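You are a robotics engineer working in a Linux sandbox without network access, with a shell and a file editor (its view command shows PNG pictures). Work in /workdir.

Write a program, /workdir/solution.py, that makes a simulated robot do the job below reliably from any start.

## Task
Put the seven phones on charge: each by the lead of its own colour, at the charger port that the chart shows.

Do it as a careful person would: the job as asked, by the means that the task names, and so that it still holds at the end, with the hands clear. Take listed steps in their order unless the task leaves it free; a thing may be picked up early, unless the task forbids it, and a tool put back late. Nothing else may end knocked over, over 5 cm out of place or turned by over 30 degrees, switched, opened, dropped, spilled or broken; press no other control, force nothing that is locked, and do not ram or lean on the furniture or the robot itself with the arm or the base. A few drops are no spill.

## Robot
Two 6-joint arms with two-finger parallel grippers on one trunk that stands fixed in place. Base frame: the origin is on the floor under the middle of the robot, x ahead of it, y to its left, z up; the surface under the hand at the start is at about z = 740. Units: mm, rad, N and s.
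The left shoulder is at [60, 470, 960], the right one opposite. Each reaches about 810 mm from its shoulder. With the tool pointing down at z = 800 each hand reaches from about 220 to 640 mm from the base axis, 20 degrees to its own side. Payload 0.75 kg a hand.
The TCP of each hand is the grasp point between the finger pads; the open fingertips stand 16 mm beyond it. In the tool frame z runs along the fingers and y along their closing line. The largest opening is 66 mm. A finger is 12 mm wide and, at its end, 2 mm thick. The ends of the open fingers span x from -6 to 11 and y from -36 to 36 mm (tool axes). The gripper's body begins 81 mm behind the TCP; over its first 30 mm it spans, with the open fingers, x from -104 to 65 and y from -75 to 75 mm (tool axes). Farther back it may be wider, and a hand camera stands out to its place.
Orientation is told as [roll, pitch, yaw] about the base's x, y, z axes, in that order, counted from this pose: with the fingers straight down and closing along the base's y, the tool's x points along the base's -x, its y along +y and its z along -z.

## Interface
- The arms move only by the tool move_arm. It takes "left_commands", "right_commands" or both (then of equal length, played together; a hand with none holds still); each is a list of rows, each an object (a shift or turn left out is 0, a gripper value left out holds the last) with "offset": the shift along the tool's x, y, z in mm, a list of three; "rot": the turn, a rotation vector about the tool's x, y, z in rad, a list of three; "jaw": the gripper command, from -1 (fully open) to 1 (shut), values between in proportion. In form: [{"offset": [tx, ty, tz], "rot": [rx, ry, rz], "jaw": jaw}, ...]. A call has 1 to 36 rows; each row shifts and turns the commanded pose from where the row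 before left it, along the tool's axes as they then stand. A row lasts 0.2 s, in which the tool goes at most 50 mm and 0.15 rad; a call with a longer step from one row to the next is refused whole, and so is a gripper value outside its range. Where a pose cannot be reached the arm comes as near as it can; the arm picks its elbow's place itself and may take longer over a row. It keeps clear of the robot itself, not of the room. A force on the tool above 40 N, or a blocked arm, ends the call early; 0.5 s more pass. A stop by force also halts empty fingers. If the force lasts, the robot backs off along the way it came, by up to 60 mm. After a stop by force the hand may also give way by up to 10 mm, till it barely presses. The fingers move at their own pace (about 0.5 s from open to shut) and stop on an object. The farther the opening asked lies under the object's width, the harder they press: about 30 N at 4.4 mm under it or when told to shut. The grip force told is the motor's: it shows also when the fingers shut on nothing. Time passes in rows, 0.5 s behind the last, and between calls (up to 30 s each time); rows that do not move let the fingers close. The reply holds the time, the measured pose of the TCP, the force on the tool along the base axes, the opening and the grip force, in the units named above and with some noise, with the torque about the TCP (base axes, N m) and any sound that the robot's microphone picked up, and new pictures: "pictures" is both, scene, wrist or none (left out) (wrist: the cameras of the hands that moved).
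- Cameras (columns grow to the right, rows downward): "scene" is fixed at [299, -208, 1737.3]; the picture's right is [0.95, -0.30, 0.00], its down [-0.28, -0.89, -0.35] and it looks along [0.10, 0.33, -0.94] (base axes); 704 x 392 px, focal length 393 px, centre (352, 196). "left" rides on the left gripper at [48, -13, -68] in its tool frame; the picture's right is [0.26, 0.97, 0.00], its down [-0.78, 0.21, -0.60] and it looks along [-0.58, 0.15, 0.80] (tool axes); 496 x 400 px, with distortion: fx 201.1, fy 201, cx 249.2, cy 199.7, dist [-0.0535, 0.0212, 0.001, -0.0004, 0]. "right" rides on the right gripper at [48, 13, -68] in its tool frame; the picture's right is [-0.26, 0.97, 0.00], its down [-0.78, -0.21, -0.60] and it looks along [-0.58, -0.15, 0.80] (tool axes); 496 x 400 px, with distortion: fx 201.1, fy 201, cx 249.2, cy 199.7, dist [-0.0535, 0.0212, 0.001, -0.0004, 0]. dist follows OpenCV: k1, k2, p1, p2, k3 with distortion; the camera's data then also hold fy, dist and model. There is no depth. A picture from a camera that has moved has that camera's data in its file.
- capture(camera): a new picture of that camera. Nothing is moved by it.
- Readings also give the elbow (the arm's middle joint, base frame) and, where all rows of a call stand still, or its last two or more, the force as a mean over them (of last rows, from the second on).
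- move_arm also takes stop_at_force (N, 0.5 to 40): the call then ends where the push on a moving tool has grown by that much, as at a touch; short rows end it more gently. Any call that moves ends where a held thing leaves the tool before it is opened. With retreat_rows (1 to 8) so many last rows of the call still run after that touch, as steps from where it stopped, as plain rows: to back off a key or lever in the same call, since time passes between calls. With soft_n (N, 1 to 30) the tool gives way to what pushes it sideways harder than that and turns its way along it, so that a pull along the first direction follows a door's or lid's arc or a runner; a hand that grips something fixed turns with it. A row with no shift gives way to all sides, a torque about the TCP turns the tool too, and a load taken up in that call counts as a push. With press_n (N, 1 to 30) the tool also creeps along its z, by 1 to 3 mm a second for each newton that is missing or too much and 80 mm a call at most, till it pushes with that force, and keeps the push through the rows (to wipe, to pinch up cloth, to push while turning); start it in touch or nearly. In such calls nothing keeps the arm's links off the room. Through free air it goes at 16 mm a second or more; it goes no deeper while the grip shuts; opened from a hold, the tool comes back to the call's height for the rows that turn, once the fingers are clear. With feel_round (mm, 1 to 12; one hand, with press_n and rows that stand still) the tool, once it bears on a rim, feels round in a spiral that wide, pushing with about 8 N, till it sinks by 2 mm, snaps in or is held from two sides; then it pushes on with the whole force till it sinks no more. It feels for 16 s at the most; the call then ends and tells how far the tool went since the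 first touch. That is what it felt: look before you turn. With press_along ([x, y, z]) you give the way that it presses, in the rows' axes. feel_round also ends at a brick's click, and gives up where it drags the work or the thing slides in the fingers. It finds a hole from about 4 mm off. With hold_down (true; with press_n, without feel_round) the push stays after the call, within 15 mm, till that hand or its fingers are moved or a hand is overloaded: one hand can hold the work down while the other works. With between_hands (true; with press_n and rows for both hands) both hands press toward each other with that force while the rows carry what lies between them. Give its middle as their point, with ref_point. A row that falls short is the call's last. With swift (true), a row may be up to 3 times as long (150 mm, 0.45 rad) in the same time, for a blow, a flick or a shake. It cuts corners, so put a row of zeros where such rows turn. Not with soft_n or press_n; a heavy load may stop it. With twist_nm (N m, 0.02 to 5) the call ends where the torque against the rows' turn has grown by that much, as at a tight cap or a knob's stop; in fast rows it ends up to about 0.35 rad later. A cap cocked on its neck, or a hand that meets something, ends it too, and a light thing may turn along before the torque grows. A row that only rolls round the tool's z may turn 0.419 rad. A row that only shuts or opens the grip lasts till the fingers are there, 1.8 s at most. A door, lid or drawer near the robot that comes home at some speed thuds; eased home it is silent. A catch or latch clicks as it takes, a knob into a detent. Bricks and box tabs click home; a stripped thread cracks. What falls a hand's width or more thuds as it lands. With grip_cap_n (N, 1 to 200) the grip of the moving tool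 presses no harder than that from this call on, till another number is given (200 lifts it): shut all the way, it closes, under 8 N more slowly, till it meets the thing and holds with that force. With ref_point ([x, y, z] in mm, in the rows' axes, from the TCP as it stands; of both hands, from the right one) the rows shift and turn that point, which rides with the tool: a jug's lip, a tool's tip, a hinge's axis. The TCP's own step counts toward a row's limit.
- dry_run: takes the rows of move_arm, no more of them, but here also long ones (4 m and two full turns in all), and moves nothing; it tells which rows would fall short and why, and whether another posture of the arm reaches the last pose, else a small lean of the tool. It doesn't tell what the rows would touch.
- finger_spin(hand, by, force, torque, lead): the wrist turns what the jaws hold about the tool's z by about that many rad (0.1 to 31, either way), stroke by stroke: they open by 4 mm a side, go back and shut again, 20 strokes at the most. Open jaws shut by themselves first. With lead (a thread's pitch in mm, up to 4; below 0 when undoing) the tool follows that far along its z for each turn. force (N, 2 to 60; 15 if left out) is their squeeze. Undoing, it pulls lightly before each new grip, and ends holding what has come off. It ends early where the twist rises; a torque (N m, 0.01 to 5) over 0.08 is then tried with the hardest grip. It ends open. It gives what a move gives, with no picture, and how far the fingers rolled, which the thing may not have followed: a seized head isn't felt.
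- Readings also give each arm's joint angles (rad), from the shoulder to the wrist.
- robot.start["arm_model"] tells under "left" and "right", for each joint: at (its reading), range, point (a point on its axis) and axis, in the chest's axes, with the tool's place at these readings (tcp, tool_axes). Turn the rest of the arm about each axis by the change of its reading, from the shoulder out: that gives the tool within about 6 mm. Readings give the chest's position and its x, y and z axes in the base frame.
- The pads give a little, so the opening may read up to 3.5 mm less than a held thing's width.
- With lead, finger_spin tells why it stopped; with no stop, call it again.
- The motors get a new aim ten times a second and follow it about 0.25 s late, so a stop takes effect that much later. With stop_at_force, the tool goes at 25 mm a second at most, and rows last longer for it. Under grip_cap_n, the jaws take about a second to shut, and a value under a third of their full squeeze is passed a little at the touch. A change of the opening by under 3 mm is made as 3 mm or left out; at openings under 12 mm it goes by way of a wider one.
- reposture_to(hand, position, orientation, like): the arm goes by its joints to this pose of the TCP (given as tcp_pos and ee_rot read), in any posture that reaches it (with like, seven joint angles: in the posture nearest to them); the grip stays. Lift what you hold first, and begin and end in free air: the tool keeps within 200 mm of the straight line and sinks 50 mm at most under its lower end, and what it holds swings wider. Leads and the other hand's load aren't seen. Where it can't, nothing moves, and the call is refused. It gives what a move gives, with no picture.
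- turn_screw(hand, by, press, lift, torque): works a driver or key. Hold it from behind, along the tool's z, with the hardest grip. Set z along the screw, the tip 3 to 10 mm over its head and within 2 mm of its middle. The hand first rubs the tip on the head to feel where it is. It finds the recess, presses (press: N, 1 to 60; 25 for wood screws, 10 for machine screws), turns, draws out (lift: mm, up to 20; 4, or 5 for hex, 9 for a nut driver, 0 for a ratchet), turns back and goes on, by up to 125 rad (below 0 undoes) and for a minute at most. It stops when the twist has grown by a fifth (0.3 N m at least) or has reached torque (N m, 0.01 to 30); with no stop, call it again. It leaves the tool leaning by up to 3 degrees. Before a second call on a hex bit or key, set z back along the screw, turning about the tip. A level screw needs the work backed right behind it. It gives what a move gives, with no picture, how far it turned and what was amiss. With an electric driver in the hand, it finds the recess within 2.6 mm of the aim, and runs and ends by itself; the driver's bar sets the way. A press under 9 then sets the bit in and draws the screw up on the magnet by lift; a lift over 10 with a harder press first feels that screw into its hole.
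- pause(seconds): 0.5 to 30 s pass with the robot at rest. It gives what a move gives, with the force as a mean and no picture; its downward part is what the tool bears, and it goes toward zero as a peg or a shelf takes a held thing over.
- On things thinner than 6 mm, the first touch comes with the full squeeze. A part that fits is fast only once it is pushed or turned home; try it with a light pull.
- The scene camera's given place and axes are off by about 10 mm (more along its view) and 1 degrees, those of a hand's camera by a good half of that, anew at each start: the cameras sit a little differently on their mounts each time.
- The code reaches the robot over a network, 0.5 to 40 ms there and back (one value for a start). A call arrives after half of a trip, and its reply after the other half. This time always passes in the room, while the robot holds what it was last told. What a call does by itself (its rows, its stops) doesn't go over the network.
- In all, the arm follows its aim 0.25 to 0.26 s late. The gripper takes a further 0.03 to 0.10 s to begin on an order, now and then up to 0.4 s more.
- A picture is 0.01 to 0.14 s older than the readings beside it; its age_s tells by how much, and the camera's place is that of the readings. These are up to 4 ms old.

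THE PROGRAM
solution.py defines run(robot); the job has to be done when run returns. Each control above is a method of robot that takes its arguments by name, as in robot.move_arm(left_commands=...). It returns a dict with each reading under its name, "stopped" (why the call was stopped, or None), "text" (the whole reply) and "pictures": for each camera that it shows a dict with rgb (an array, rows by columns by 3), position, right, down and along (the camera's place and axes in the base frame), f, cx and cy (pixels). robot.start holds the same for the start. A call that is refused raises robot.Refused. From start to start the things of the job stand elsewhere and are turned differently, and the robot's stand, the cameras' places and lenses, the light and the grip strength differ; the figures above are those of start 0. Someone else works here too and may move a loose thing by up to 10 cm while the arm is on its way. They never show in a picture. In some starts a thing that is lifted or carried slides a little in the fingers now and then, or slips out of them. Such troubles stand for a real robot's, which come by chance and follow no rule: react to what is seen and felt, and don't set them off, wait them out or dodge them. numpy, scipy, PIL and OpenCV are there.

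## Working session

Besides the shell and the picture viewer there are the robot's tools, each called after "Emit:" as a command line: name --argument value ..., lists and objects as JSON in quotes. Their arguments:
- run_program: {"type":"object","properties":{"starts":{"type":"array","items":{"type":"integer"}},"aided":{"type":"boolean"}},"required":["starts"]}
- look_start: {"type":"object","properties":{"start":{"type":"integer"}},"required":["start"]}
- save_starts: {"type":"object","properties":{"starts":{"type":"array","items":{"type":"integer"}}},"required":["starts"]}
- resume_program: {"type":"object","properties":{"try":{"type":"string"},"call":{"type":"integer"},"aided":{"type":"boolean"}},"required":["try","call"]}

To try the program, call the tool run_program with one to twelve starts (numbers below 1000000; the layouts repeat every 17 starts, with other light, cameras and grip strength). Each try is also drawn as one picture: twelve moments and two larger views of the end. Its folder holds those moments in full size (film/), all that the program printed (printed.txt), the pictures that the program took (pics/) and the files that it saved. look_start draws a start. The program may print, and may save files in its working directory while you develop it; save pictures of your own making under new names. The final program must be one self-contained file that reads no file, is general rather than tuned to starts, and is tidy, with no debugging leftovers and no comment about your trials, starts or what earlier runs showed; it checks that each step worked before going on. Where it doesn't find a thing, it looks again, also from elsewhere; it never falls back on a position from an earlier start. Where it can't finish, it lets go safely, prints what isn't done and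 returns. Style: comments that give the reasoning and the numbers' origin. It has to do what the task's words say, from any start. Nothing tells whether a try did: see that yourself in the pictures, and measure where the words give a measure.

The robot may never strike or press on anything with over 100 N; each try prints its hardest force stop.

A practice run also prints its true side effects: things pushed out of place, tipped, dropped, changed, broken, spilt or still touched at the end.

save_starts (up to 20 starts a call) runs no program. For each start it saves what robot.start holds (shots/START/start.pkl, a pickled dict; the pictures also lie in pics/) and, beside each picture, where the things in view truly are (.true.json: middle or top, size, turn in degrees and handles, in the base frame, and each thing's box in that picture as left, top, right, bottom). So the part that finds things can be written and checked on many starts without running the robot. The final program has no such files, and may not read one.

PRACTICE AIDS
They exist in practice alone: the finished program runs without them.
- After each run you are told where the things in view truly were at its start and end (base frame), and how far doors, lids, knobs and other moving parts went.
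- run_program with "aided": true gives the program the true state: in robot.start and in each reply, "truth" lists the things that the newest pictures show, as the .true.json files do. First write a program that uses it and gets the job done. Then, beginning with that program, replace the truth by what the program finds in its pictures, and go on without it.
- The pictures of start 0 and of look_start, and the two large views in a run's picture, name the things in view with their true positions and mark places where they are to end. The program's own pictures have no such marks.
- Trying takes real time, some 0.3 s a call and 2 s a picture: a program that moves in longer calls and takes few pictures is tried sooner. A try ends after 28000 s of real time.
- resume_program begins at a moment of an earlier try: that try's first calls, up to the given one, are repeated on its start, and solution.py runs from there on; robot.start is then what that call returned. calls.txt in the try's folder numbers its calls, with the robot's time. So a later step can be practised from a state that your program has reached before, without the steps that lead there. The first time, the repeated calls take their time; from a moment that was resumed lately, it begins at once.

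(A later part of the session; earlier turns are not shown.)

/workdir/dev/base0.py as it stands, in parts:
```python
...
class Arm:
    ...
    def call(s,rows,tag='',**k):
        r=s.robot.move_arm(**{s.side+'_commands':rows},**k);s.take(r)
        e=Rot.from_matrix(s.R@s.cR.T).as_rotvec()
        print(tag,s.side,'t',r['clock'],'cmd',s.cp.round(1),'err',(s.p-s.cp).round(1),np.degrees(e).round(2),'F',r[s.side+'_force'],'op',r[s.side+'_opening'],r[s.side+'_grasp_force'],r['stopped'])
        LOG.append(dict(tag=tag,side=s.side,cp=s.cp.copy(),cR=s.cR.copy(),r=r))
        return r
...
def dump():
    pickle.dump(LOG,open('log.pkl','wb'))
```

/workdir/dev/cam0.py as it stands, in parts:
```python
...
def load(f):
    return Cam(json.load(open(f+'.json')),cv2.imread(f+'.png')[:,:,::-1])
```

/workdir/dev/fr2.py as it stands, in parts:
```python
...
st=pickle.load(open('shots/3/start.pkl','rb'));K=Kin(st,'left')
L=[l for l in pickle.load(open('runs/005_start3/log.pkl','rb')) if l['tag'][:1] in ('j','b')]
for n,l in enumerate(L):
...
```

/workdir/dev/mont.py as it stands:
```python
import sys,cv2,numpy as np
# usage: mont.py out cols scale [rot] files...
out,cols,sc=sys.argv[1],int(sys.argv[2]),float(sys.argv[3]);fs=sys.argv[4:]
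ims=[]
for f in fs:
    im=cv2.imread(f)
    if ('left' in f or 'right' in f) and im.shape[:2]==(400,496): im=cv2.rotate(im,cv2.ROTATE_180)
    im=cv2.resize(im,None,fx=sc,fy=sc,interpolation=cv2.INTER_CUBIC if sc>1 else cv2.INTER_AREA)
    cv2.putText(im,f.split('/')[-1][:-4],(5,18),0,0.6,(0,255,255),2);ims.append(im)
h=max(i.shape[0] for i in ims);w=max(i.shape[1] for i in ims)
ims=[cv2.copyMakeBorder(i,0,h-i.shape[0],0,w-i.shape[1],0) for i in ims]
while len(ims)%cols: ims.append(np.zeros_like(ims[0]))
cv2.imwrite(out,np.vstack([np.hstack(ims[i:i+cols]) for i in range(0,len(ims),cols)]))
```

View /workdir/v/a.png

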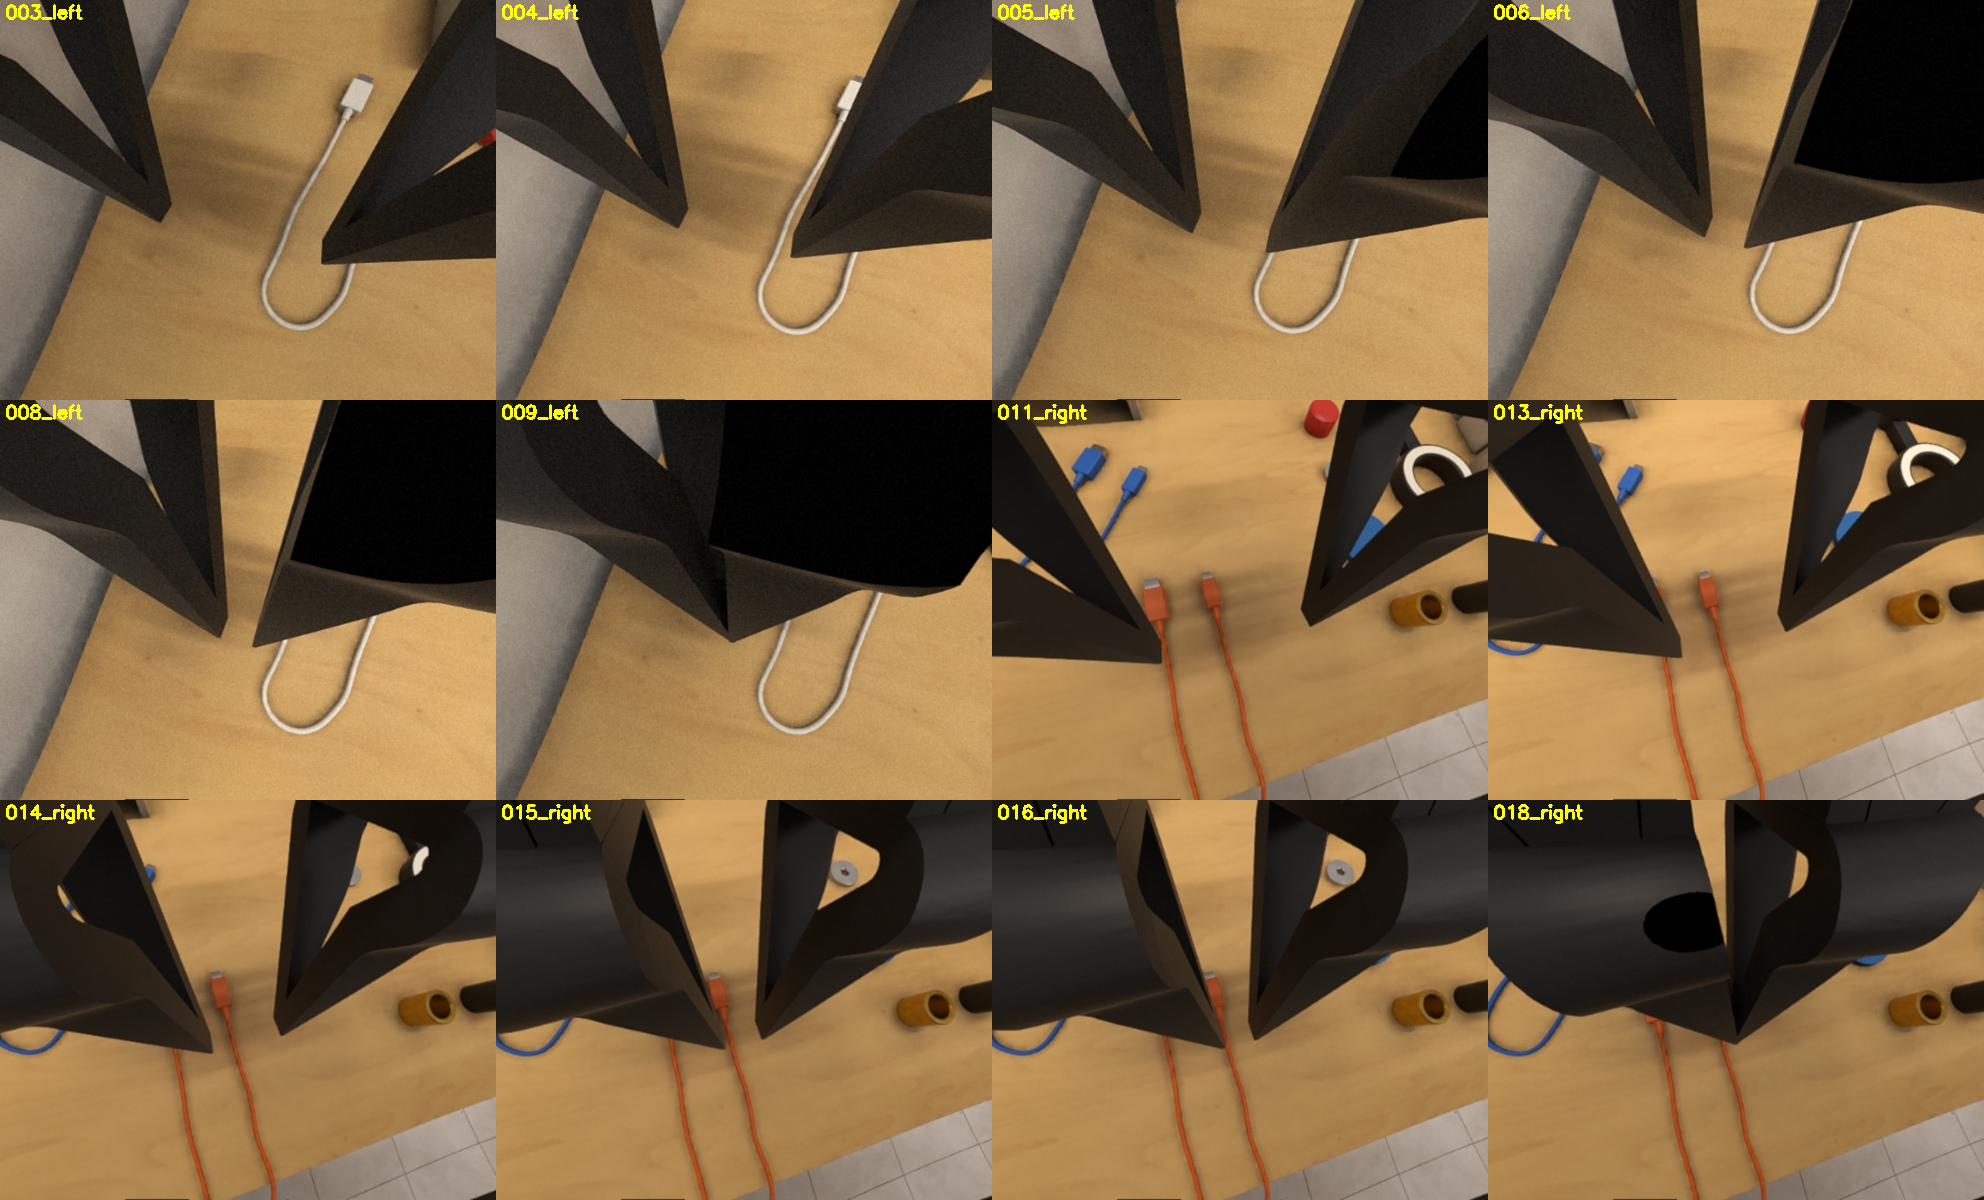

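```bash
cd /workdir
cat > dev/core.py <<'EOF'
import cv2
import numpy as np
from scipy.spatial.transform import Rotation


def turn(vector):
    return Rotation.from_rotvec(vector).as_matrix()


def turn_vector(matrix):
    return Rotation.from_matrix(matrix).as_rotvec()


def unit(v):
    return v / np.maximum(np.linalg.norm(v, axis=-1, keepdims=True), 1e-9)


class Pose:
    def __init__(self, R=np.eye(3), p=(0, 0, 0)):
        self.R, self.p = np.array(R, float), np.array(p, float)

    def __matmul__(self, other):
        return Pose(self.R @ other.R, self(other.p))

    def __call__(self, points):
        return np.asarray(points, float) @ self.R.T + self.p

    def inv(self):
        return Pose(self.R.T, -self.R.T @ self.p)

    def moved(self, step):
        """Shifted by step[:3] and turned in place by step[3:], both in the parent's axes."""
        return Pose(turn(step[3:6]) @ self.R, self.p + step[:3])

    def minus(self, other):
        return np.r_[self.p - other.p, turn_vector(self.R @ other.R.T)]


class Picture:
    def __init__(self, data):
        self.rgb = data["rgb"].astype(np.float32)
        self.focal = np.array([data["f"], data.get("fy", data["f"])])
        self.centre = np.array([data["cx"], data["cy"]])
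        self.dist = np.array(data.get("dist", np.zeros(5)), float)
        axes = np.array([data["right"], data["down"], data["along"]], float).T
        self.told = Pose(Rotation.from_matrix(axes).as_matrix(), data["position"])

    def pixels(self, points):
        """Camera-frame points to pixels."""
        xy = np.clip(points[..., :2] / np.maximum(points[..., 2:], 1.0), -3, 3)
        x, y = xy[..., 0], xy[..., 1]
        k1, k2, p1, p2, k3 = self.dist
        r2 = x * x + y * y
        radial = 1 + r2 * (k1 + r2 * (k2 + r2 * k3))
        bent = np.stack([x * radial + 2 * p1 * x * y + p2 * (r2 + 2 * x * x),
                         y * radial + p1 * (r2 + 2 * y * y) + 2 * p2 * x * y], -1)
        return np.where(points[..., 2:] > 1.0, bent * self.focal + self.centre, -1e4)

    def inside(self, uv, margin=3):
        return ((uv > margin) & (uv < np.array(self.rgb.shape[1::-1]) - 1 - margin)).all(-1)


def sample(image, uv, border=cv2.BORDER_REPLICATE):
    grid = uv.reshape(len(uv), -1, 2).astype(np.float32)
    return cv2.remap(image, grid, None, cv2.INTER_LINEAR, borderMode=border).reshape(uv.shape[:-1] + image.shape[2:])


def find_edges(image, uv, normal, tint, reach):
    """Nearest strong rise of the colour `tint` along each normal: offset (px) and contrast."""
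    steps = np.arange(-reach - 1.5, reach + 1.6, 0.5)
    line = uv[:, None] + steps[:, None] * normal[:, None]
    across = (normal[:, ::-1] * [1, -1])[:, None]
    colours = sum(sample(image, line + s * across) for s in (-1, 0, 1)) / 3
    profile = np.einsum("nsc,nc->ns", colours, tint)
    rise = profile[:, 4:] + profile[:, 3:-1] - profile[:, 1:-3] - profile[:, :-4]
    at = steps[2:-2]
    peak = (rise[:, 1:-1] >= rise[:, :-2]) & (rise[:, 1:-1] > rise[:, 2:])
    best = np.argmax(peak * rise[:, 1:-1] / (1 + (at[1:-1] / reach) ** 2), 1) + 1
    n = np.arange(len(uv))
    a, b, c = rise[n, best - 1], rise[n, best], rise[n, best + 1]
    offset = at[best] + 0.25 * (a - c) / np.minimum(a - 2 * b + c, -1e-6)
    found = peak[n, best - 1] & (b > 0)
    return np.where(found, offset, 0), np.where(found, b / 2, 0)
EOF
cat > dev/stfit.py <<'EOF'
import sys;sys.path.insert(0,'dev')
from core import *
import pickle,json
np.set_printoptions(suppress=True,linewidth=200,precision=2)
def loadpic(f):
    d=json.load(open(f+'.json'));d['rgb']=cv2.imread(f+'.png')[:,:,::-1];return Picture(d)
COL=np.array([[190,40,40],[220,215,205],[45,135,60],[220,180,40],[45,95,185],[130,60,165],[225,100,35]],float)
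GREY=np.ones(3)/3
G0=dict(zp=18.5,bw=28.,bh=17.,hw=13.2,hh=5.7,xp=52.,y0=0.,zt=58.,zb=46.,sw=62.,sx=56.,lx0=77.,lx1=107.,lw=42.,zs=52.,kw=10.,kh=4.5,H=40.,dx=0.,dy=0.,ds=1.,fz=29.5,fs=0.42)
try: GL=pickle.load(open('dev/glyphs.pkl','rb'))
except: GL=None
def model(g):
    S=[]
    def seg(a,b,inw,tint,n,face,kind):
        a=np.array(a,float);b=np.array(b,float)
        for t in (np.arange(n)+.5)/n: S.append((a+(b-a)*t,unit(b-a),np.array(inw,float),tint,np.array(face,float),kind))
    def frect(x,y,z,w,h,tint,kind,cut=0,nw=6,nh=3):
        for s in (1,-1):
            seg([x,y-w/2+cut,z+s*h/2],[x,y+w/2-cut,z+s*h/2],[0,0,-s],tint,nw,[-1,0,0],kind)
            seg([x,y+s*w/2,z-h/2+cut],[x,y+s*w/2,z+h/2-cut],[0,-s,0],tint,nh,[-1,0,0],kind)
    for k in range(7):
        y=46*(3-k)
        frect(0,y,g['zp'],g['bw'],g['bh'],GREY,0,2,8,5);frect(0,y,g['zp'],g['hw'],g['hh'],-GREY,1,1,4,2)
        seg([0,y-23,0],[0,y+23,0],[0,0,1],-GREY,4,[-1,0,0],2)
        if GL:
            for poly in GL[k]:
                for a,b in zip(poly,np.roll(poly,-1,0)):
                    L=np.linalg.norm(b-a)
                    if L<1.5: continue
                    t=(b-a)/L;n=np.array([-t[1],t[0]])
                    f=lambda u:np.array([g['dx']+u[1]*g['ds'],y+g['dy']-u[0]*g['ds'],g['H']])
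                    seg(f(a),f(b),f(n)-f(n*0),GREY,max(1,int(L/3)),[0,0,1],3)
                    f=lambda u:np.array([0,y+g['dy']-u[0]*g['fs'],g['fz']+(u[1]-5)*g['fs']])
                    if L>3.5: seg(f(a),f(b),unit(f(n)-f(n*0)),GREY,max(1,int(L/6)),[-1,0,0],8)
        y=g['y0']+84*(3-k);c=COL[k]/COL[k].sum();ch=COL[k]-COL[k].mean();ch=ch/abs(ch).sum()*2 if k!=1 else GREY
        seg([g['sx'],y-22,g['zt']],[g['sx'],y+22,g['zt']],[-1,0,0],c,10,[0,0,1],4)
        for s in (1,-1):
            seg([g['sx']+9,y+s*g['sw']/2,g['zt']],[g['sx']+80,y+s*g['sw']/2,g['zt']],[0,s,0],c,10,[0,0,1],4)
            seg([g['lx0']+2,y+s*g['lw']/2,g['zt']],[g['lx1']-2,y+s*g['lw']/2,g['zt']],[0,-s,0],GREY,6,[0,0,1],5)
        seg([g['lx0'],y-19,g['zt']],[g['lx0'],y+19,g['zt']],[1,0,0],GREY,8,[0,0,1],5)
        seg([g['lx1'],y-19,g['zt']],[g['lx1'],y+19,g['zt']],[-1,0,0],GREY,8,[0,0,1],5)
        if k!=1: seg([g['xp'],y-22,g['zb']],[g['xp'],y+22,g['zb']],[0,0,1],ch,8,[-1,0,0],6)
        frect(g['xp'],y,g['zs'],g['kw'],g['kh'],-c,7,0.8,4,2)
    return [np.array(a) for a in zip(*S)]
if __name__=='__main__':
    fs,p,R,_=pickle.load(open('dev/sfm.pkl','rb'));pics=[loadpic(f) for f in fs];mask={}
    for side in ['left','right']:
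        g=np.array([c.rgb.max(2) for f,c in zip(fs,pics) if side in f]);m=(np.percentile(g,85,axis=0)<85).astype(np.uint8)
        mask[side]=1-cv2.dilate(cv2.morphologyEx(m,cv2.MORPH_OPEN,np.ones((3,3))),np.ones((7,7)))
    good=[i for i,f in enumerate(fs) if not any(k in f for k in ['000','026','027','030','031','034','050'])]
    S=Pose(turn([0.009,0.02,0]),[501.2,140.6,746.5]).inv()
    T={i:S@Pose(R[i],p[i]) for i in good};g=dict(G0)
    try: g,T=pickle.load(open('dev/st.pkl','rb'));g={**G0,**g}
    except: pass
    keys=[k for k in g if GL or k not in('H','dx','dy','ds','fz','fs')]
    for reach in [5,4,3,3,2,2,2,1.5,1.5,1.5]:
        P,Tn,I,W,Fn,kind=model(g);dP=[(model({**g,k:g[k]+.01})[0]-P)/.01 for k in keys]
        n=len(keys)+6*len(good);H=np.eye(n)*1e-6;H[:len(keys),:len(keys)]+=np.eye(len(keys))*0.1;b=np.zeros(n);allr=[]
        for j,i in enumerate(good):
            pic=pics[i];f=lambda Q,t=T[i]:pic.pixels(t.inv()(Q));uv=f(P);tg=unit(f(P+.1*Tn)-uv);nr=tg[:,::-1]*[1,-1];nr*=np.sign(((f(P+.1*I)-uv)*nr).sum(1))[:,None]
            view=T[i].p-P;d=np.linalg.norm(view,axis=1);cs=(view*Fn).sum(1)/d
            hz=P[:,2]+(T[i].p[2]-P[:,2])*(P[:,0]-np.array([[2],[40]]))/np.maximum(P[:,0]-T[i].p[0],1)
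            ok=pic.inside(uv)&(cs>0.25)&(sample(mask['left' if 'left' in fs[i] else 'right'],uv[:,None])[:,0]>0)&((P[:,0]<45)|(hz.min(0)>42))
            sc=((f(P+.1*I)-uv)*nr).sum(1)*10
            ok&=sc>np.array([.35,.6,.3,.5,.5,.3,.5,.9,1.0])[kind]
            if ok.sum()<10: continue
            off,con=find_edges(pic.rgb,uv[ok],nr[ok],W[ok],reach)
            J=np.zeros((ok.sum(),n))
            for a,dd in enumerate(dP): J[:,a]=((f(P[ok]+.01*dd[ok])-uv[ok])*nr[ok]).sum(1)/.01
            for a in range(6):
                e=np.eye(6)[a]*(.01 if a<3 else 1e-4);J[:,len(keys)+6*j+a]=((f(P[ok],T[i].moved(e))-uv[ok])*nr[ok]).sum(1)/e[a]
            w=(con>4)*np.minimum(1,con/15)/(1+(off/(reach*.3))**2)
            H+=J.T@(J*w[:,None]);b+=J.T@(w*off);allr.append(np.c_[off,con,kind[ok]])
        d=np.linalg.solve(H,b)
        for a,k in enumerate(keys): g[k]+=d[a]
        for j,i in enumerate(good): T[i]=T[i].moved(d[len(keys)+6*j:][:6])
        A=np.vstack(allr)
    print({k:round(float(v),2) for k,v in g.items()})
    for k in range(9):
        m=(A[:,2]==k)&(A[:,1]>4)
        if m.any():print(k,m.sum(),(A[:,2]==k).sum(),np.median(A[m,0]).round(2),np.median(abs(A[m,0])).round(2),np.median(A[m,1]).round())
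    pickle.dump((g,T),open('dev/st.pkl','wb'))
    ims=[]
    for i in [good[k] for k in (3,9,14,26)]:
        im=cv2.resize(pics[i].rgb[:,:,::-1],None,fx=2,fy=2).astype(np.uint8)
        for u in pics[i].pixels(T[i].inv()(P)): cv2.circle(im,(int(u[0]*2+1),int(u[1]*2+1)),1,(255,255,0),-1)
        ims.append(im[::-1,::-1][200:700])
    cv2.imwrite('v/a.png',np.vstack([np.hstack(ims[:2]),np.hstack(ims[2:])]))
EOF
python3 dev/stfit.py
```

```text
{'zp': 20.16, 'bw': 28.21, 'bh': 16.33, 'hw': 13.33, 'hh': 5.73, 'xp': 49.61, 'y0': -0.1, 'zt': 61.26, 'zb': 50.61, 'sw': 63.51, 'sx': 53.06, 'lx0': 74.43, 'lx1': 104.15, 'lw': 42.78, 'zs': 55.82, 'kw': 9.14, 'kh': 3.11, 'H': 40.0, 'dx': 0.0, 'dy': 0.0, 'ds': 1.0, 'fz': 29.5, 'fs': 0.42}
0 2309 2310 -0.0 0.1 43.0
1 912 912 -0.03 0.19 36.0
2 419 427 0.05 0.35 42.0
4 948 986 -0.03 0.11 59.0
5 1163 1239 -0.02 0.07 121.0
6 514 516 0.01 0.17 17.0
7 612 622 0.03 0.16 30.0
```

View /workdir/v/a.png

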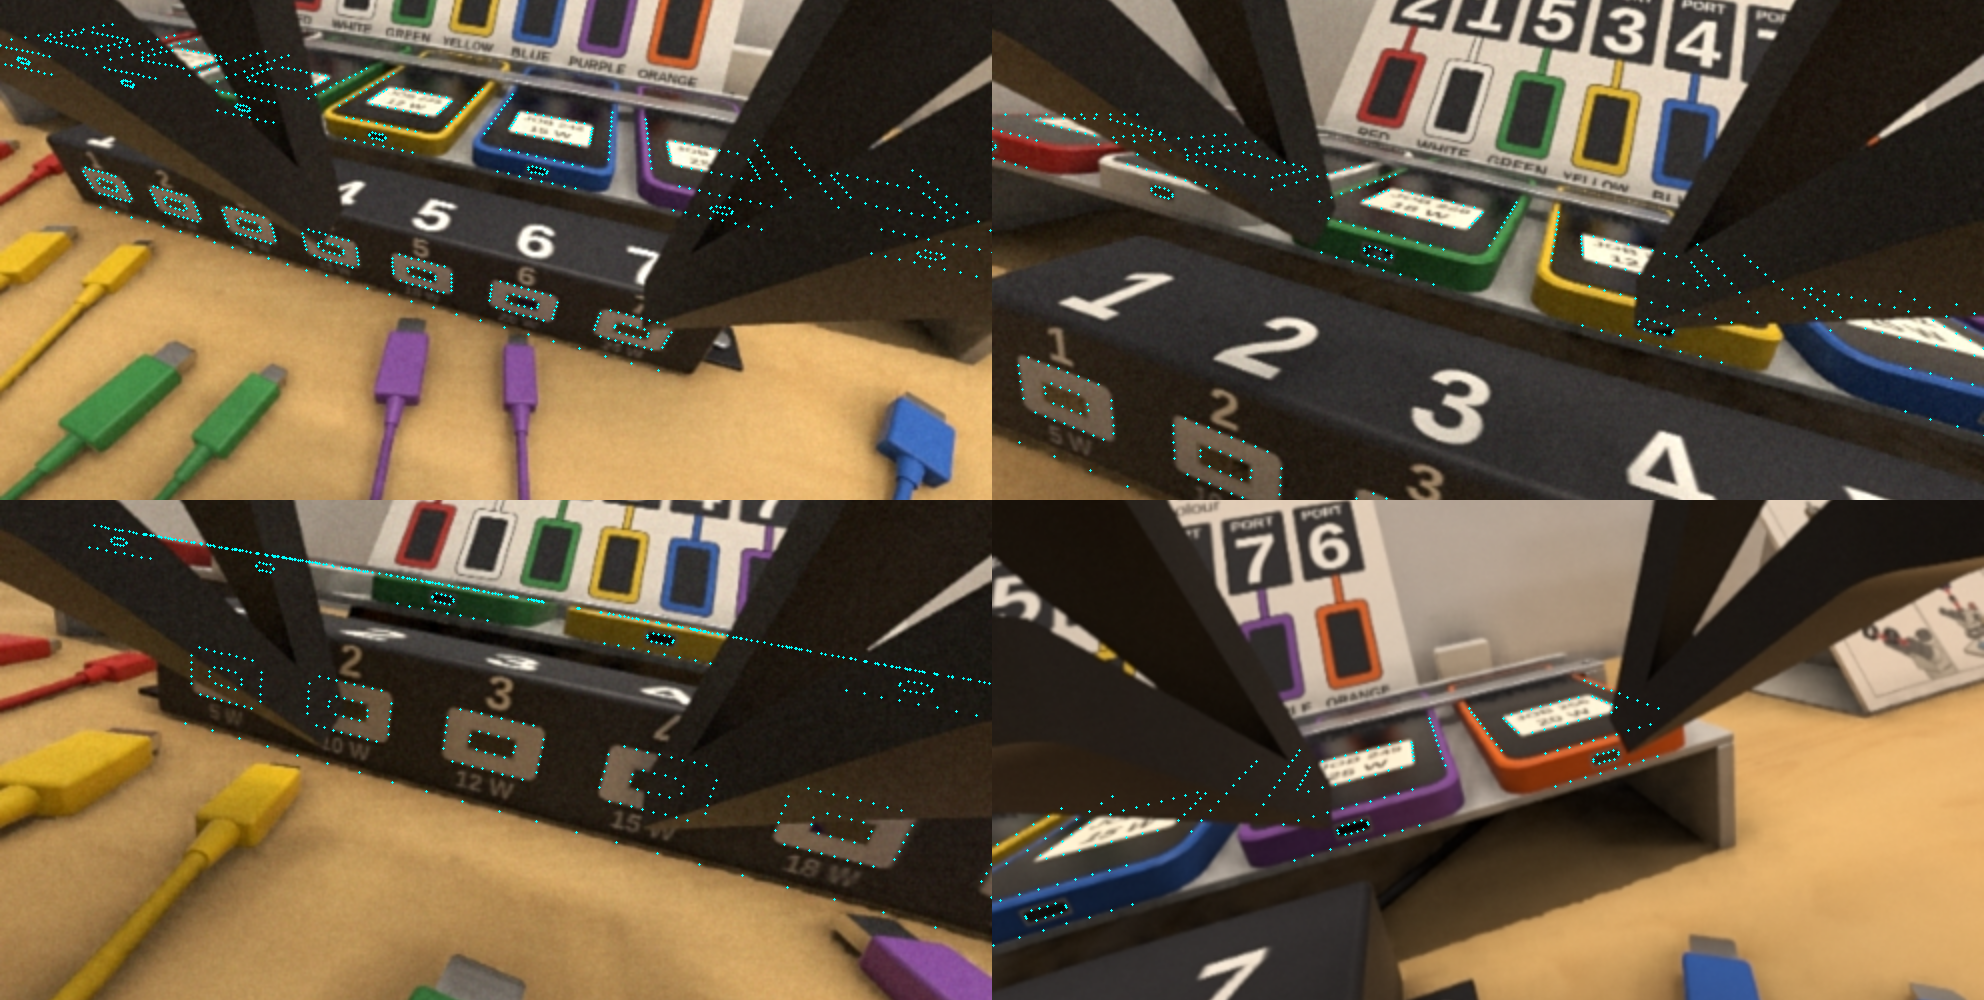

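```bash
cd /workdir; cat > dev/glyph.py <<'EOF'
import sys;sys.path.insert(0,'dev')
from stfit import *
fs,p,R,_=pickle.load(open('dev/sfm.pkl','rb'));pics=[loadpic(f) for f in fs];mask={}
for side in ['left','right']:
    g=np.array([c.rgb.max(2) for f,c in zip(fs,pics) if side in f]);m=(np.percentile(g,85,axis=0)<85).astype(np.uint8)
    mask[side]=1-cv2.dilate(cv2.morphologyEx(m,cv2.MORPH_OPEN,np.ones((3,3))),np.ones((7,7)))
g,T=pickle.load(open('dev/st.pkl','rb'))
s=10
def ortho(H):
    U,V=np.meshgrid(np.arange(161,-161,-1/s),np.arange(32,0,-1/s));Q=np.stack([V,U,V*0+H],-1);acc=0;ws=1e-30;a2=0
    for i in T:
        uv=pics[i].pixels(T[i].inv()(Q));im=sample(pics[i].rgb[...,1],uv);m=sample(mask['left' if 'left' in fs[i] else 'right'],uv,0)*pics[i].inside(uv)
        d=np.linalg.norm(Q-T[i].p,axis=-1);wt=m*((T[i].p[2]-H)/d**3*1e4)**2;acc=acc+im*wt;ws=ws+wt;a2=a2+im**2*wt
    return acc/ws,(a2/ws-(acc/ws)**2).mean()
for H in (39.5,40,40.5,41): print(H,ortho(H)[1])
im=ortho(40.2)[0];vis=cv2.cvtColor(im.astype(np.uint8),cv2.COLOR_GRAY2BGR);GL=[]
for k in range(7):
    c=cv2.GaussianBlur(im[:,460*k:460*(k+1)].astype(np.float32),(0,0),1.5);b=(c>(np.percentile(c,97)+np.median(c))/2).astype(np.uint8)
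    cs,_=cv2.findContours(b,cv2.RETR_CCOMP,cv2.CHAIN_APPROX_NONE);polys=[]
    for cc in cs:
        if cv2.contourArea(cc)<500: continue
        a=cv2.approxPolyDP(cc,4.0,True)[:,0];cv2.polylines(vis,[a+[460*k,0]],True,(0,0,255),1)
        polys.append(np.round(np.c_[(a[:,0]-230)/s,32-a[:,1]/s],1))
    GL.append(polys);print([len(p) for p in polys],np.vstack(polys).min(0),np.vstack(polys).max(0),[cv2.contourArea(p.astype(np.float32),True) for p in polys])
pickle.dump(GL,open('dev/glyphs.pkl','wb'));cv2.imwrite('v/a.png',np.vstack([vis[:,:1840],np.pad(vis[:,1840:],((0,0),(0,460),(0,0)))]))
g['H']=40.2;pickle.dump((g,T),open('dev/st.pkl','wb'))
EOF
python3 dev/glyph.py; cp v/a.png v/b.png; python3 dev/stfit.py;python3 dev/stfit.py
```

```text
39.5 911.6072161056516
40 756.719719952975
40.5 587.8985281352117
41 410.4430623429248
[16] [-7.4  6.2] [ 7.1 28.5] [154.27500116229066]
[26] [-7.3  6.6] [ 7.2 28.8] [191.65999536976182]
[35] [-8.3  6.5] [ 6.9 28.9] [184.91499288030002]
[15, 6] [-8.1  6.3] [ 8.2 28.6] [210.82000666737557, -16.70000089406966]
[30] [-7.8  6.4] [ 7.1 28.8] [192.76500019490737]
[26, 8] [-8.1  6.5] [ 6.8 28.7] [237.14000042885527, -30.710000052452074]
[13] [-7.5  6.5] [ 7.6 29. ] [140.24000413551926]
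{'zp': 20.17, 'bw': 28.22, 'bh': 16.33, 'hw': 13.34, 'hh': 5.74, 'xp': 49.65, 'y0': -0.07, 'zt': 61.29, 'zb': 50.59, 'sw': 63.51, 'sx': 52.99, 'lx0': 74.41, 'lx1': 104.18, 'lw': 42.78, 'zs': 55.8, 'kw': 9.12, 'kh': 3.11, 'H': 42.18, 'dx': -2.06, 'dy': -0.05, 'ds': 0.99, 'fz': 29.91, 'fs': 0.44}
0 2308 2309 -0.0 0.11 43.0
1 912 912 -0.03 0.2 36.0
2 418 427 0.06 0.35 42.0
3 1612 1625 -0.07 0.25 109.0
4 952 994 -0.03 0.11 59.0
5 1157 1232 -0.02 0.08 121.0
6 514 516 0.01 0.18 17.0
7 612 622 0.04 0.16 30.0
8 423 423 -0.04 0.2 52.0
{'zp': 20.17, 'bw': 28.22, 'bh': 16.33, 'hw': 13.34, 'hh': 5.74, 'xp': 49.65, 'y0': -0.07, 'zt': 61.3, 'zb': 50.59, 'sw': 63.51, 'sx': 52.99, 'lx0': 74.41, 'lx1': 104.18, 'lw': 42.78, 'zs': 55.8, 'kw': 9.12, 'kh': 3.11, 'H': 42.18, 'dx': -2.06, 'dy': -0.05, 'ds': 0.99, 'fz': 29.91, 'fs': 0.44}
0 2308 2309 -0.0 0.11 43.0
1 912 912 -0.03 0.2 36.0
2 418 427 0.06 0.35 42.0
3 1612 1625 -0.07 0.25 110.0
4 956 993 -0.03 0.12 59.0
5 1159 1230 -0.02 0.08 121.0
6 514 516 0.01 0.18 17.0
7 612 622 0.04 0.16 30.0
8 423 423 -0.04 0.2 52.0
```

View /workdir/v/b.png

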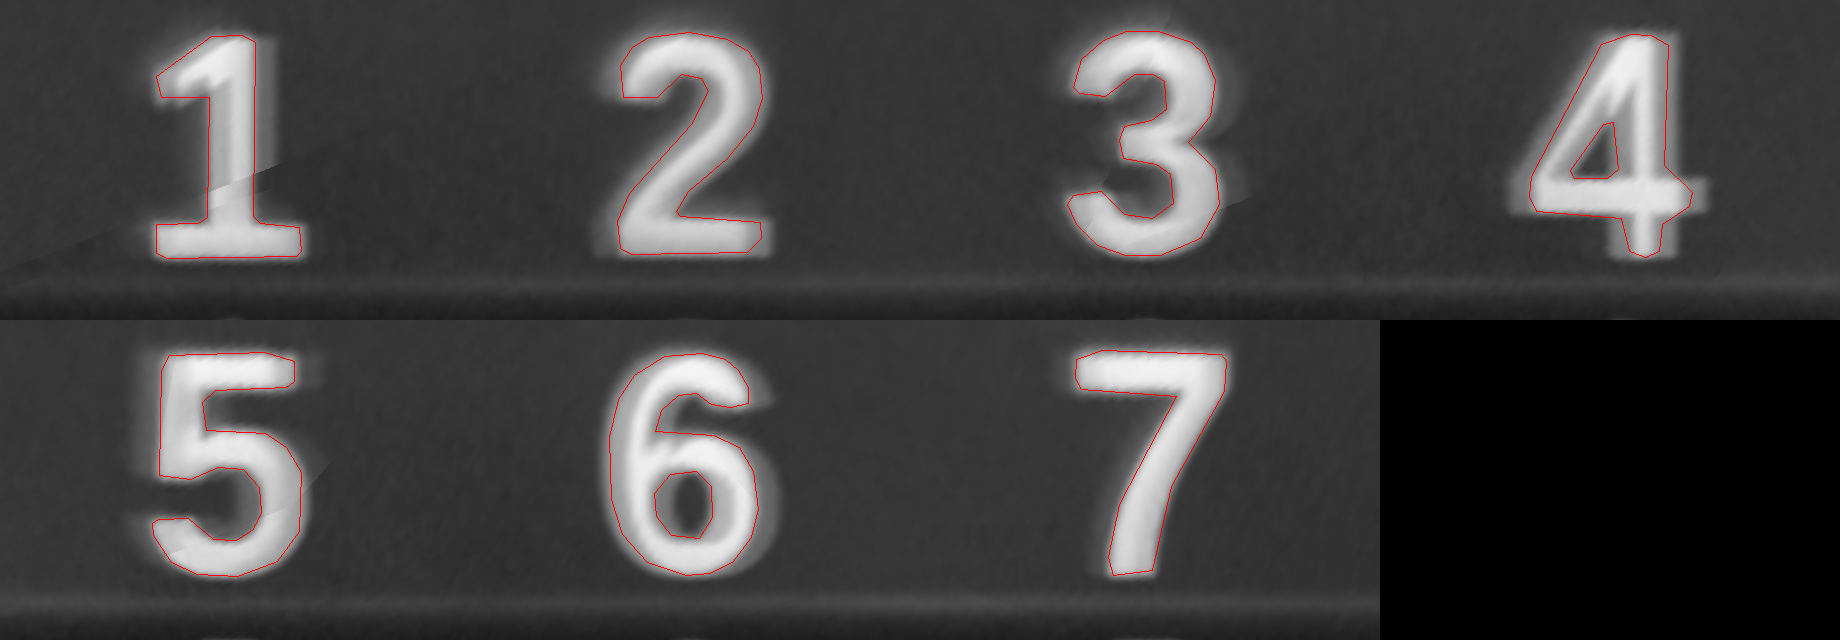

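```bash
cd /workdir; python3 - <<'EOF'
s=open('dev/glyph.py').read()
s=s.replace("for H in (39.5,40,40.5,41): print(H,ortho(H)[1])\n","").replace("40.2","42.2").replace("g['H']=42.2;","g.update(H=42.2,dx=0.,dy=0.,ds=1.,fz=30.8);")
s=s.replace("a=cv2.approxPolyDP(cc,4.0,True)[:,0];cv2.polylines(vis,[a+[460*k,0]],True,(0,0,255),1)","""a=cv2.approxPolyDP(cc,7.0,True)[:,0].astype(float);q=cc[:,0].astype(float)
        from scipy.optimize import least_squares
        def res(v):
            v=v.reshape(-1,2);e=np.roll(v,-1,0)-v;d=q[:,None]-v;t=np.clip((d*e).sum(-1)/(e*e).sum(-1),0,1);dd=np.linalg.norm(d-t[...,None]*e,axis=-1);j=dd.argmin(1);n=unit(e[:,::-1]*[1,-1])
            return np.r_[((q-v[j])*n[j]).sum(1)+0.5,0.15*(v-a).ravel()]
        a=least_squares(res,a.ravel(),loss='soft_l1').x.reshape(-1,2);cv2.polylines(vis,[np.int32(a+[460*k,0])],True,(0,0,255),1)""")
open('dev/glyph.py','w').write(s)
EOF
python3 dev/glyph.py; cp v/a.png v/b.png; python3 dev/stfit.py >/dev/null;python3 dev/stfit.py
cat > dev/finger.py <<'EOF'
import sys;sys.path.insert(0,'dev')
from stfit import *
import glob
from scipy.optimize import least_squares
def tool(r,side):
    return Pose(Rotation.from_euler('xyz',r[side+'_ee_rot']).as_matrix()@np.diag([-1.,1,-1]),r[side+'_tcp_pos'])
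M={'left':[],'right':[]}
for s in range(17):
    st=pickle.load(open(f'shots/{s}/start.pkl','rb'))
    for side in M:
        m=st['arm_model'][side];T=Pose(Rotation.from_matrix(np.array(m['tool_axes']).T).as_matrix(),st[side+'_tcp_pos'])
        M[side].append(T.inv()@Picture(st['pictures'][side]).told)
for side in M:
    print(side,np.mean([m.p for m in M[side]],0),np.std([m.p for m in M[side]],0),np.degrees(np.std([m.minus(M[side][0])[3:] for m in M[side]],0)));print(np.mean([m.R for m in M[side]],0).T.round(4).tolist())
ims=[]
for s in range(12):
    st=pickle.load(open(f'shots/{s}/start.pkl','rb'))
    for side in M:
        pic=Picture(st['pictures'][side]);im=pic.rgb[:,:,::-1].astype(np.uint8).copy()
        for sg in (1,-1):
            for x in (-6,6):
                u=pic.pixels(M[side][s].inv()([x,sg*33,16]));cv2.circle(im,(int(u[0]),int(u[1])),2,(0,255,255),-1)
        ims.append(im[::-1,::-1][150:320,90:400])
cv2.imwrite('v/a.png',np.vstack([np.hstack(ims[i:i+6]) for i in range(0,24,6)]))
EOF
python3 dev/finger.py
```

```text
[12] [-7.   4.4] [ 7.4 26.1] [139.4049958002566]
[17] [-7.9  4.6] [ 6.9 26.2] [169.55499469459065]
[24] [-7.9  4.3] [ 7.3 26.4] [168.4049969565868]
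[11, 3] [-8.3  4.5] [ 8.1 26.1] [198.89500920355317, -30.554998220205334]
[23] [-7.9  4.4] [ 7.2 26.1] [182.32000094532958]
[20, 8] [-7.5  4.6] [ 7.2 26.3] [223.73999968677776, -36.57000070691109]
[10] [-7.6  4.6] [ 7.2 26.3] [130.3050006908178]
{'zp': 20.16, 'bw': 28.22, 'bh': 16.32, 'hw': 13.34, 'hh': 5.73, 'xp': 49.59, 'y0': -0.05, 'zt': 61.32, 'zb': 50.63, 'sw': 63.51, 'sx': 52.95, 'lx0': 74.37, 'lx1': 104.15, 'lw': 42.78, 'zs': 55.83, 'kw': 9.12, 'kh': 3.1, 'H': 42.23, 'dx': -0.31, 'dy': 0.08, 'ds': 1.01, 'fz': 30.77, 'fs': 0.45}
0 2309 2309 -0.01 0.11 43.0
1 911 911 -0.02 0.2 36.0
2 419 427 0.06 0.35 42.0
3 1527 1532 -0.14 0.17 108.0
4 953 992 -0.03 0.11 59.0
5 1157 1231 -0.02 0.08 121.0
6 514 516 0.01 0.17 17.0
7 612 622 0.03 0.16 30.0
8 711 713 -0.1 0.2 51.0
left [ 47.61 -12.76 -68.12] [0.32 0.38 0.16] [0.04 0.05 0.05]
[[0.2559, 0.9667, 0.0002], [-0.7756, 0.2054, -0.5969], [-0.5771, 0.1526, 0.8023]]
right [ 47.57  12.91 -67.67] [0.48 0.53 0.11] [0.05 0.05 0.05]
[[-0.2561, 0.9666, -0.0001], [-0.7755, -0.2055, -0.597], [-0.5771, -0.1529, 0.8023]]
```

View /workdir/v/a.png

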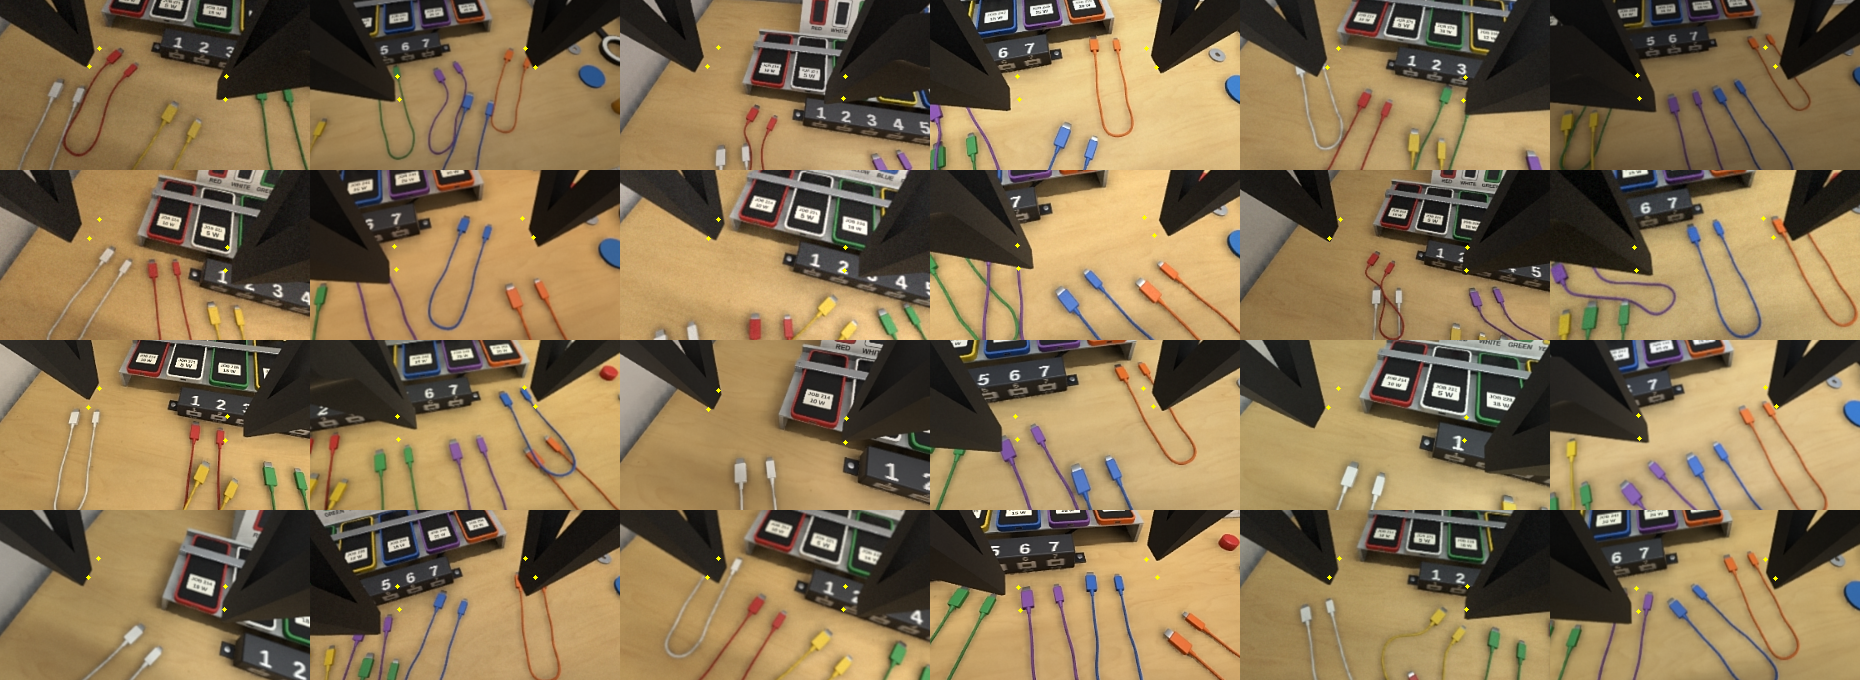

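```bash
cd /workdir; cat > dev/finger2.py <<'EOF'
import sys;sys.path.insert(0,'dev')
from stfit import *
import glob
def mount0(side):
    s=1 if side=='left' else -1
    return Pose(Rotation.from_matrix(np.array([[.256*s,.9667,0],[-.7756,.2054*s,-.597],[-.5771,.1527*s,.8023]]).T).as_matrix(),[47.6,-12.8*s,-67.9])
V=[]
for s in range(17):
    st=pickle.load(open(f'shots/{s}/start.pkl','rb'))
    for side in ('left','right'): V.append([(s,side),Picture(st['pictures'][side]),st[side+'_opening']])
for l in pickle.load(open('runs/005_start3/log.pkl','rb')):
    if l['tag']=='f' and l['r'][l['side']+'_opening']>5: V.append([(3,l['side']),Picture(l['r']['pictures'][l['side']]),l['r'][l['side']+'_opening']])
for f in sys.argv[1:]:
  for l in pickle.load(open(f'runs/{f}/log.pkl','rb')):
    if l['tag']=='f' and l['r'][l['side']+'_opening']>5: V.append([(int(f.split('start')[1]),l['side']),Picture(l['r']['pictures'][l['side']]),l['r'][l['side']+'_opening']])
g=dict(a0=-4.,a1=-18.,b0=4.,b1=14.,t0=2.,t1=12.,c0=4.,c1=18.,ya=0.,yc=0.,y0=0.)
def model(g,op,side):
    S=[];cs=-1 if side=='left' else 1
    for s in (1,-1):
        def seg(a,b,inw,n,k):
            a=np.array(a,float);b=np.array(b,float);f=np.array([1,s,1])
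            for t in (np.arange(n)+.5)/n: S.append(((a+(b-a)*t+[0,op/2+g['y0'],0])*f,unit(b-a)*f,np.array(inw,float)*f,k))
        near=s==cs
        if not near or op>60:
            seg([g['a0'],0,16],[g['a1'],g['ya'],-34],[1,1,0],25,0)
            seg([g['a0']+1,0,16],[g['c0']-1,0,16],[0,1,-1],5,1)
        elif op<20: seg([g['c0'],0,16],[g['c1'],g['yc'],-34],[0,1,0],20,2)
        seg([g['b0'],g['t0'],16],[g['b1'],g['t1'],-14],[-1,0,-1],20,3)
    return [np.array(a) for a in zip(*S)]
M={}
for key,pic,op in V:
    if key in M: continue
    P,Tn,I,k=model(g,op,key[1]);gray=cv2.GaussianBlur(np.log(pic.rgb.max(2)+20),(0,0),2);best=[]
    for d in np.mgrid[-10:11:2,-10:11:2,-10:11:2].reshape(3,-1).T:
        T=mount0(key[1]).moved(np.r_[d,0,0,0]).inv();uv=pic.pixels(T(P));tg=unit(pic.pixels(T(P+.1*Tn))-uv);nr=tg[:,::-1]*[1,-1];nr*=np.sign(((pic.pixels(T(P+.1*I))-uv)*nr).sum(1))[:,None]
        best.append(((sample(gray,(uv-4*nr)[:,None])-sample(gray,(uv+4*nr)[:,None])).mean()-1e-3*(d**2).sum(),tuple(d)))
    M[key]=np.r_[max(best)[1],0,0,0].astype(float)
keys=list(g);mk=list(M)
for reach in [20,15,12,10,8,6,5,4,3,3,2,2,2]:
    n=len(keys)+6*len(mk);pw=np.r_[np.full(len(keys),1e-3),np.tile([1/5.]*3+[1/.01]*3,len(mk))**2*.3];H=np.diag(pw);b=-pw*np.r_[np.zeros(len(keys)),np.concatenate([M[k] for k in mk])];A=[]
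    for key,pic,op in V:
        P,Tn,I,kind=model(g,op,key[1]);f=lambda Q,m=M[key]:pic.pixels(mount0(key[1]).moved(m).inv()(Q))
        uv=f(P);tg=unit(f(P+.1*Tn)-uv);nr=tg[:,::-1]*[1,-1];nr*=np.sign(((f(P+.1*I)-uv)*nr).sum(1))[:,None]
        off,con=find_edges(pic.rgb,uv,nr,np.tile(-GREY,(len(P),1)),reach);J=np.zeros((len(P),n));j=len(keys)+6*mk.index(key)
        for a,k in enumerate(keys): J[:,a]=((f(model({**g,k:g[k]+.01},op,key[1])[0])-uv)*nr).sum(1)/.01
        for a in range(6):
            e=np.eye(6)[a]*(.01 if a<3 else 1e-4);J[:,j+a]=((f(P,M[key]+e)-uv)*nr).sum(1)/e[a]
        w=pic.inside(uv)*(con>10)/(1+(off/(reach*.3))**2);H+=J.T@(J*w[:,None]);b+=J.T@(w*off);A.append(np.c_[off,con*pic.inside(uv),kind])
    d=np.linalg.solve(H,b)
    for a,k in enumerate(keys): g[k]+=d[a]
    for j,k in enumerate(mk): M[k]+=d[len(keys)+6*j:][:6]
print({k:round(float(v),2) for k,v in g.items()});A=np.vstack(A)
for k in range(4):
    m=(A[:,2]==k)&(A[:,1]>10);print(k,m.sum(),(A[:,2]==k).sum(),np.median(A[m,0]).round(2),np.median(abs(A[m,0])).round(2))
X=np.array([M[k] for k in mk])*np.r_[1,1,1,57,57,57];print(X.mean(0),X.std(0),X.min(0),X.max(0));print([(k,M[k][:3].round(1).tolist()) for k in mk])
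ims=[]
for key,pic,op in V[:4]+V[-12:]:
    im=pic.rgb[:,:,::-1].astype(np.uint8).copy()
    for u in pic.pixels(mount0(key[1]).moved(M[key]).inv()(model(g,op,key[1])[0])): cv2.circle(im,(int(u[0]+.5),int(u[1]+.5)),1,(255,255,0),-1)
    ims.append(im[::-1,::-1][:300])
cv2.imwrite('v/a.png',np.vstack([np.hstack(ims[i:i+4]) for i in range(0,16,4)]))
EOF
python3 dev/finger2.py
```

```text
{'a0': -1.34, 'a1': -18.78, 'b0': 8.15, 'b1': 14.41, 't0': 2.9, 't1': 15.58, 'c0': 8.58, 'c1': 29.89, 'ya': 4.74, 'yc': 2.85, 'y0': -0.14}
0 1556 2000 0.01 0.1
1 326 400 -0.0 0.11
2 0 80 nan nan
3 1574 1760 0.0 0.07
[-0.   -0.06 -1.82  0.13 -0.02 -0.37] [4.06 4.74 5.88 0.82 0.5  1.1 ] [ -8.31  -9.12 -15.18  -0.73  -0.67  -3.72] [ 8.94  9.72 12.14  4.26  1.37  3.58]
[((0, 'left'), [3.3, -2.6, -3.4]), ((0, 'right'), [2.6, -1.6, 1.4]), ((1, 'left'), [0.8, -6.6, -5.3]), ((1, 'right'), [-3.2, -2.6, 6.1]), ((2, 'left'), [-4.8, 0.5, 4.1]), ((2, 'right'), [-2.4, 6.3, -5.0]), ((3, 'left'), [-4.1, 0.5, -4.4]), ((3, 'right'), [-4.7, -3.0, 3.9]), ((4, 'left'), [-0.3, 4.8, 2.0]), ((4, 'right'), [1.6, 6.2, 0.3]), ((5, 'left'), [1.3, -3.3, -4.8]), ((5, 'right'), [-1.6, 6.0, 2.4]), ((6, 'left'), [3.6, -6.4, -6.6]), ((6, 'right'), [8.9, 6.7, -8.3]), ((7, 'left'), [5.1, -2.3, -9.7]), ((7, 'right'), [-1.0, 9.7, -15.2]), ((8, 'left'), [-8.3, -6.8, -13.1]), ((8, 'right'), [3.1, 2.6, -6.1]), ((9, 'left'), [-2.1, 0.8, -1.0]), ((9, 'right'), [-5.5, -9.1, -0.4]), ((10, 'left'), [1.8, 5.0, -0.8]), ((10, 'right'), [4.1, -0.9, 12.1]), ((11, 'left'), [0.5, 1.8, -3.3]), ((11, 'right'), [-2.8, -4.2, 0.3]), ((12, 'left'), [-2.5, 0.2, -6.0]), ((12, 'right'), [0.7, -3.5, 5.3]), ((13, 'left'), [-7.4, -2.9, -9.7]), ((13, 'right'), [4.7, 2.6, -6.5]), ((14, 'left'), [7.1, -8.6, -5.1]), ((14, 'right'), [-2.9, 4.5, -0.6]), ((15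, 'left'), [-1.2, 7.3, 3.1]), ((15, 'right'), [4.6, -1.9, 3.9]), ((16, 'left'), [4.3, 0.0, 2.9]), ((16, 'right'), [-3.4, -1.3, 5.7])]
numpy/_core/fromnumeric.py:3860: RuntimeWarning: Mean of empty slice.
  return _methods._mean(a, axis=axis, dtype=dtype,
numpy/_core/_methods.py:144: RuntimeWarning: invalid value encountered in scalar divide
  ret = ret.dtype.type(ret / rcount)
```

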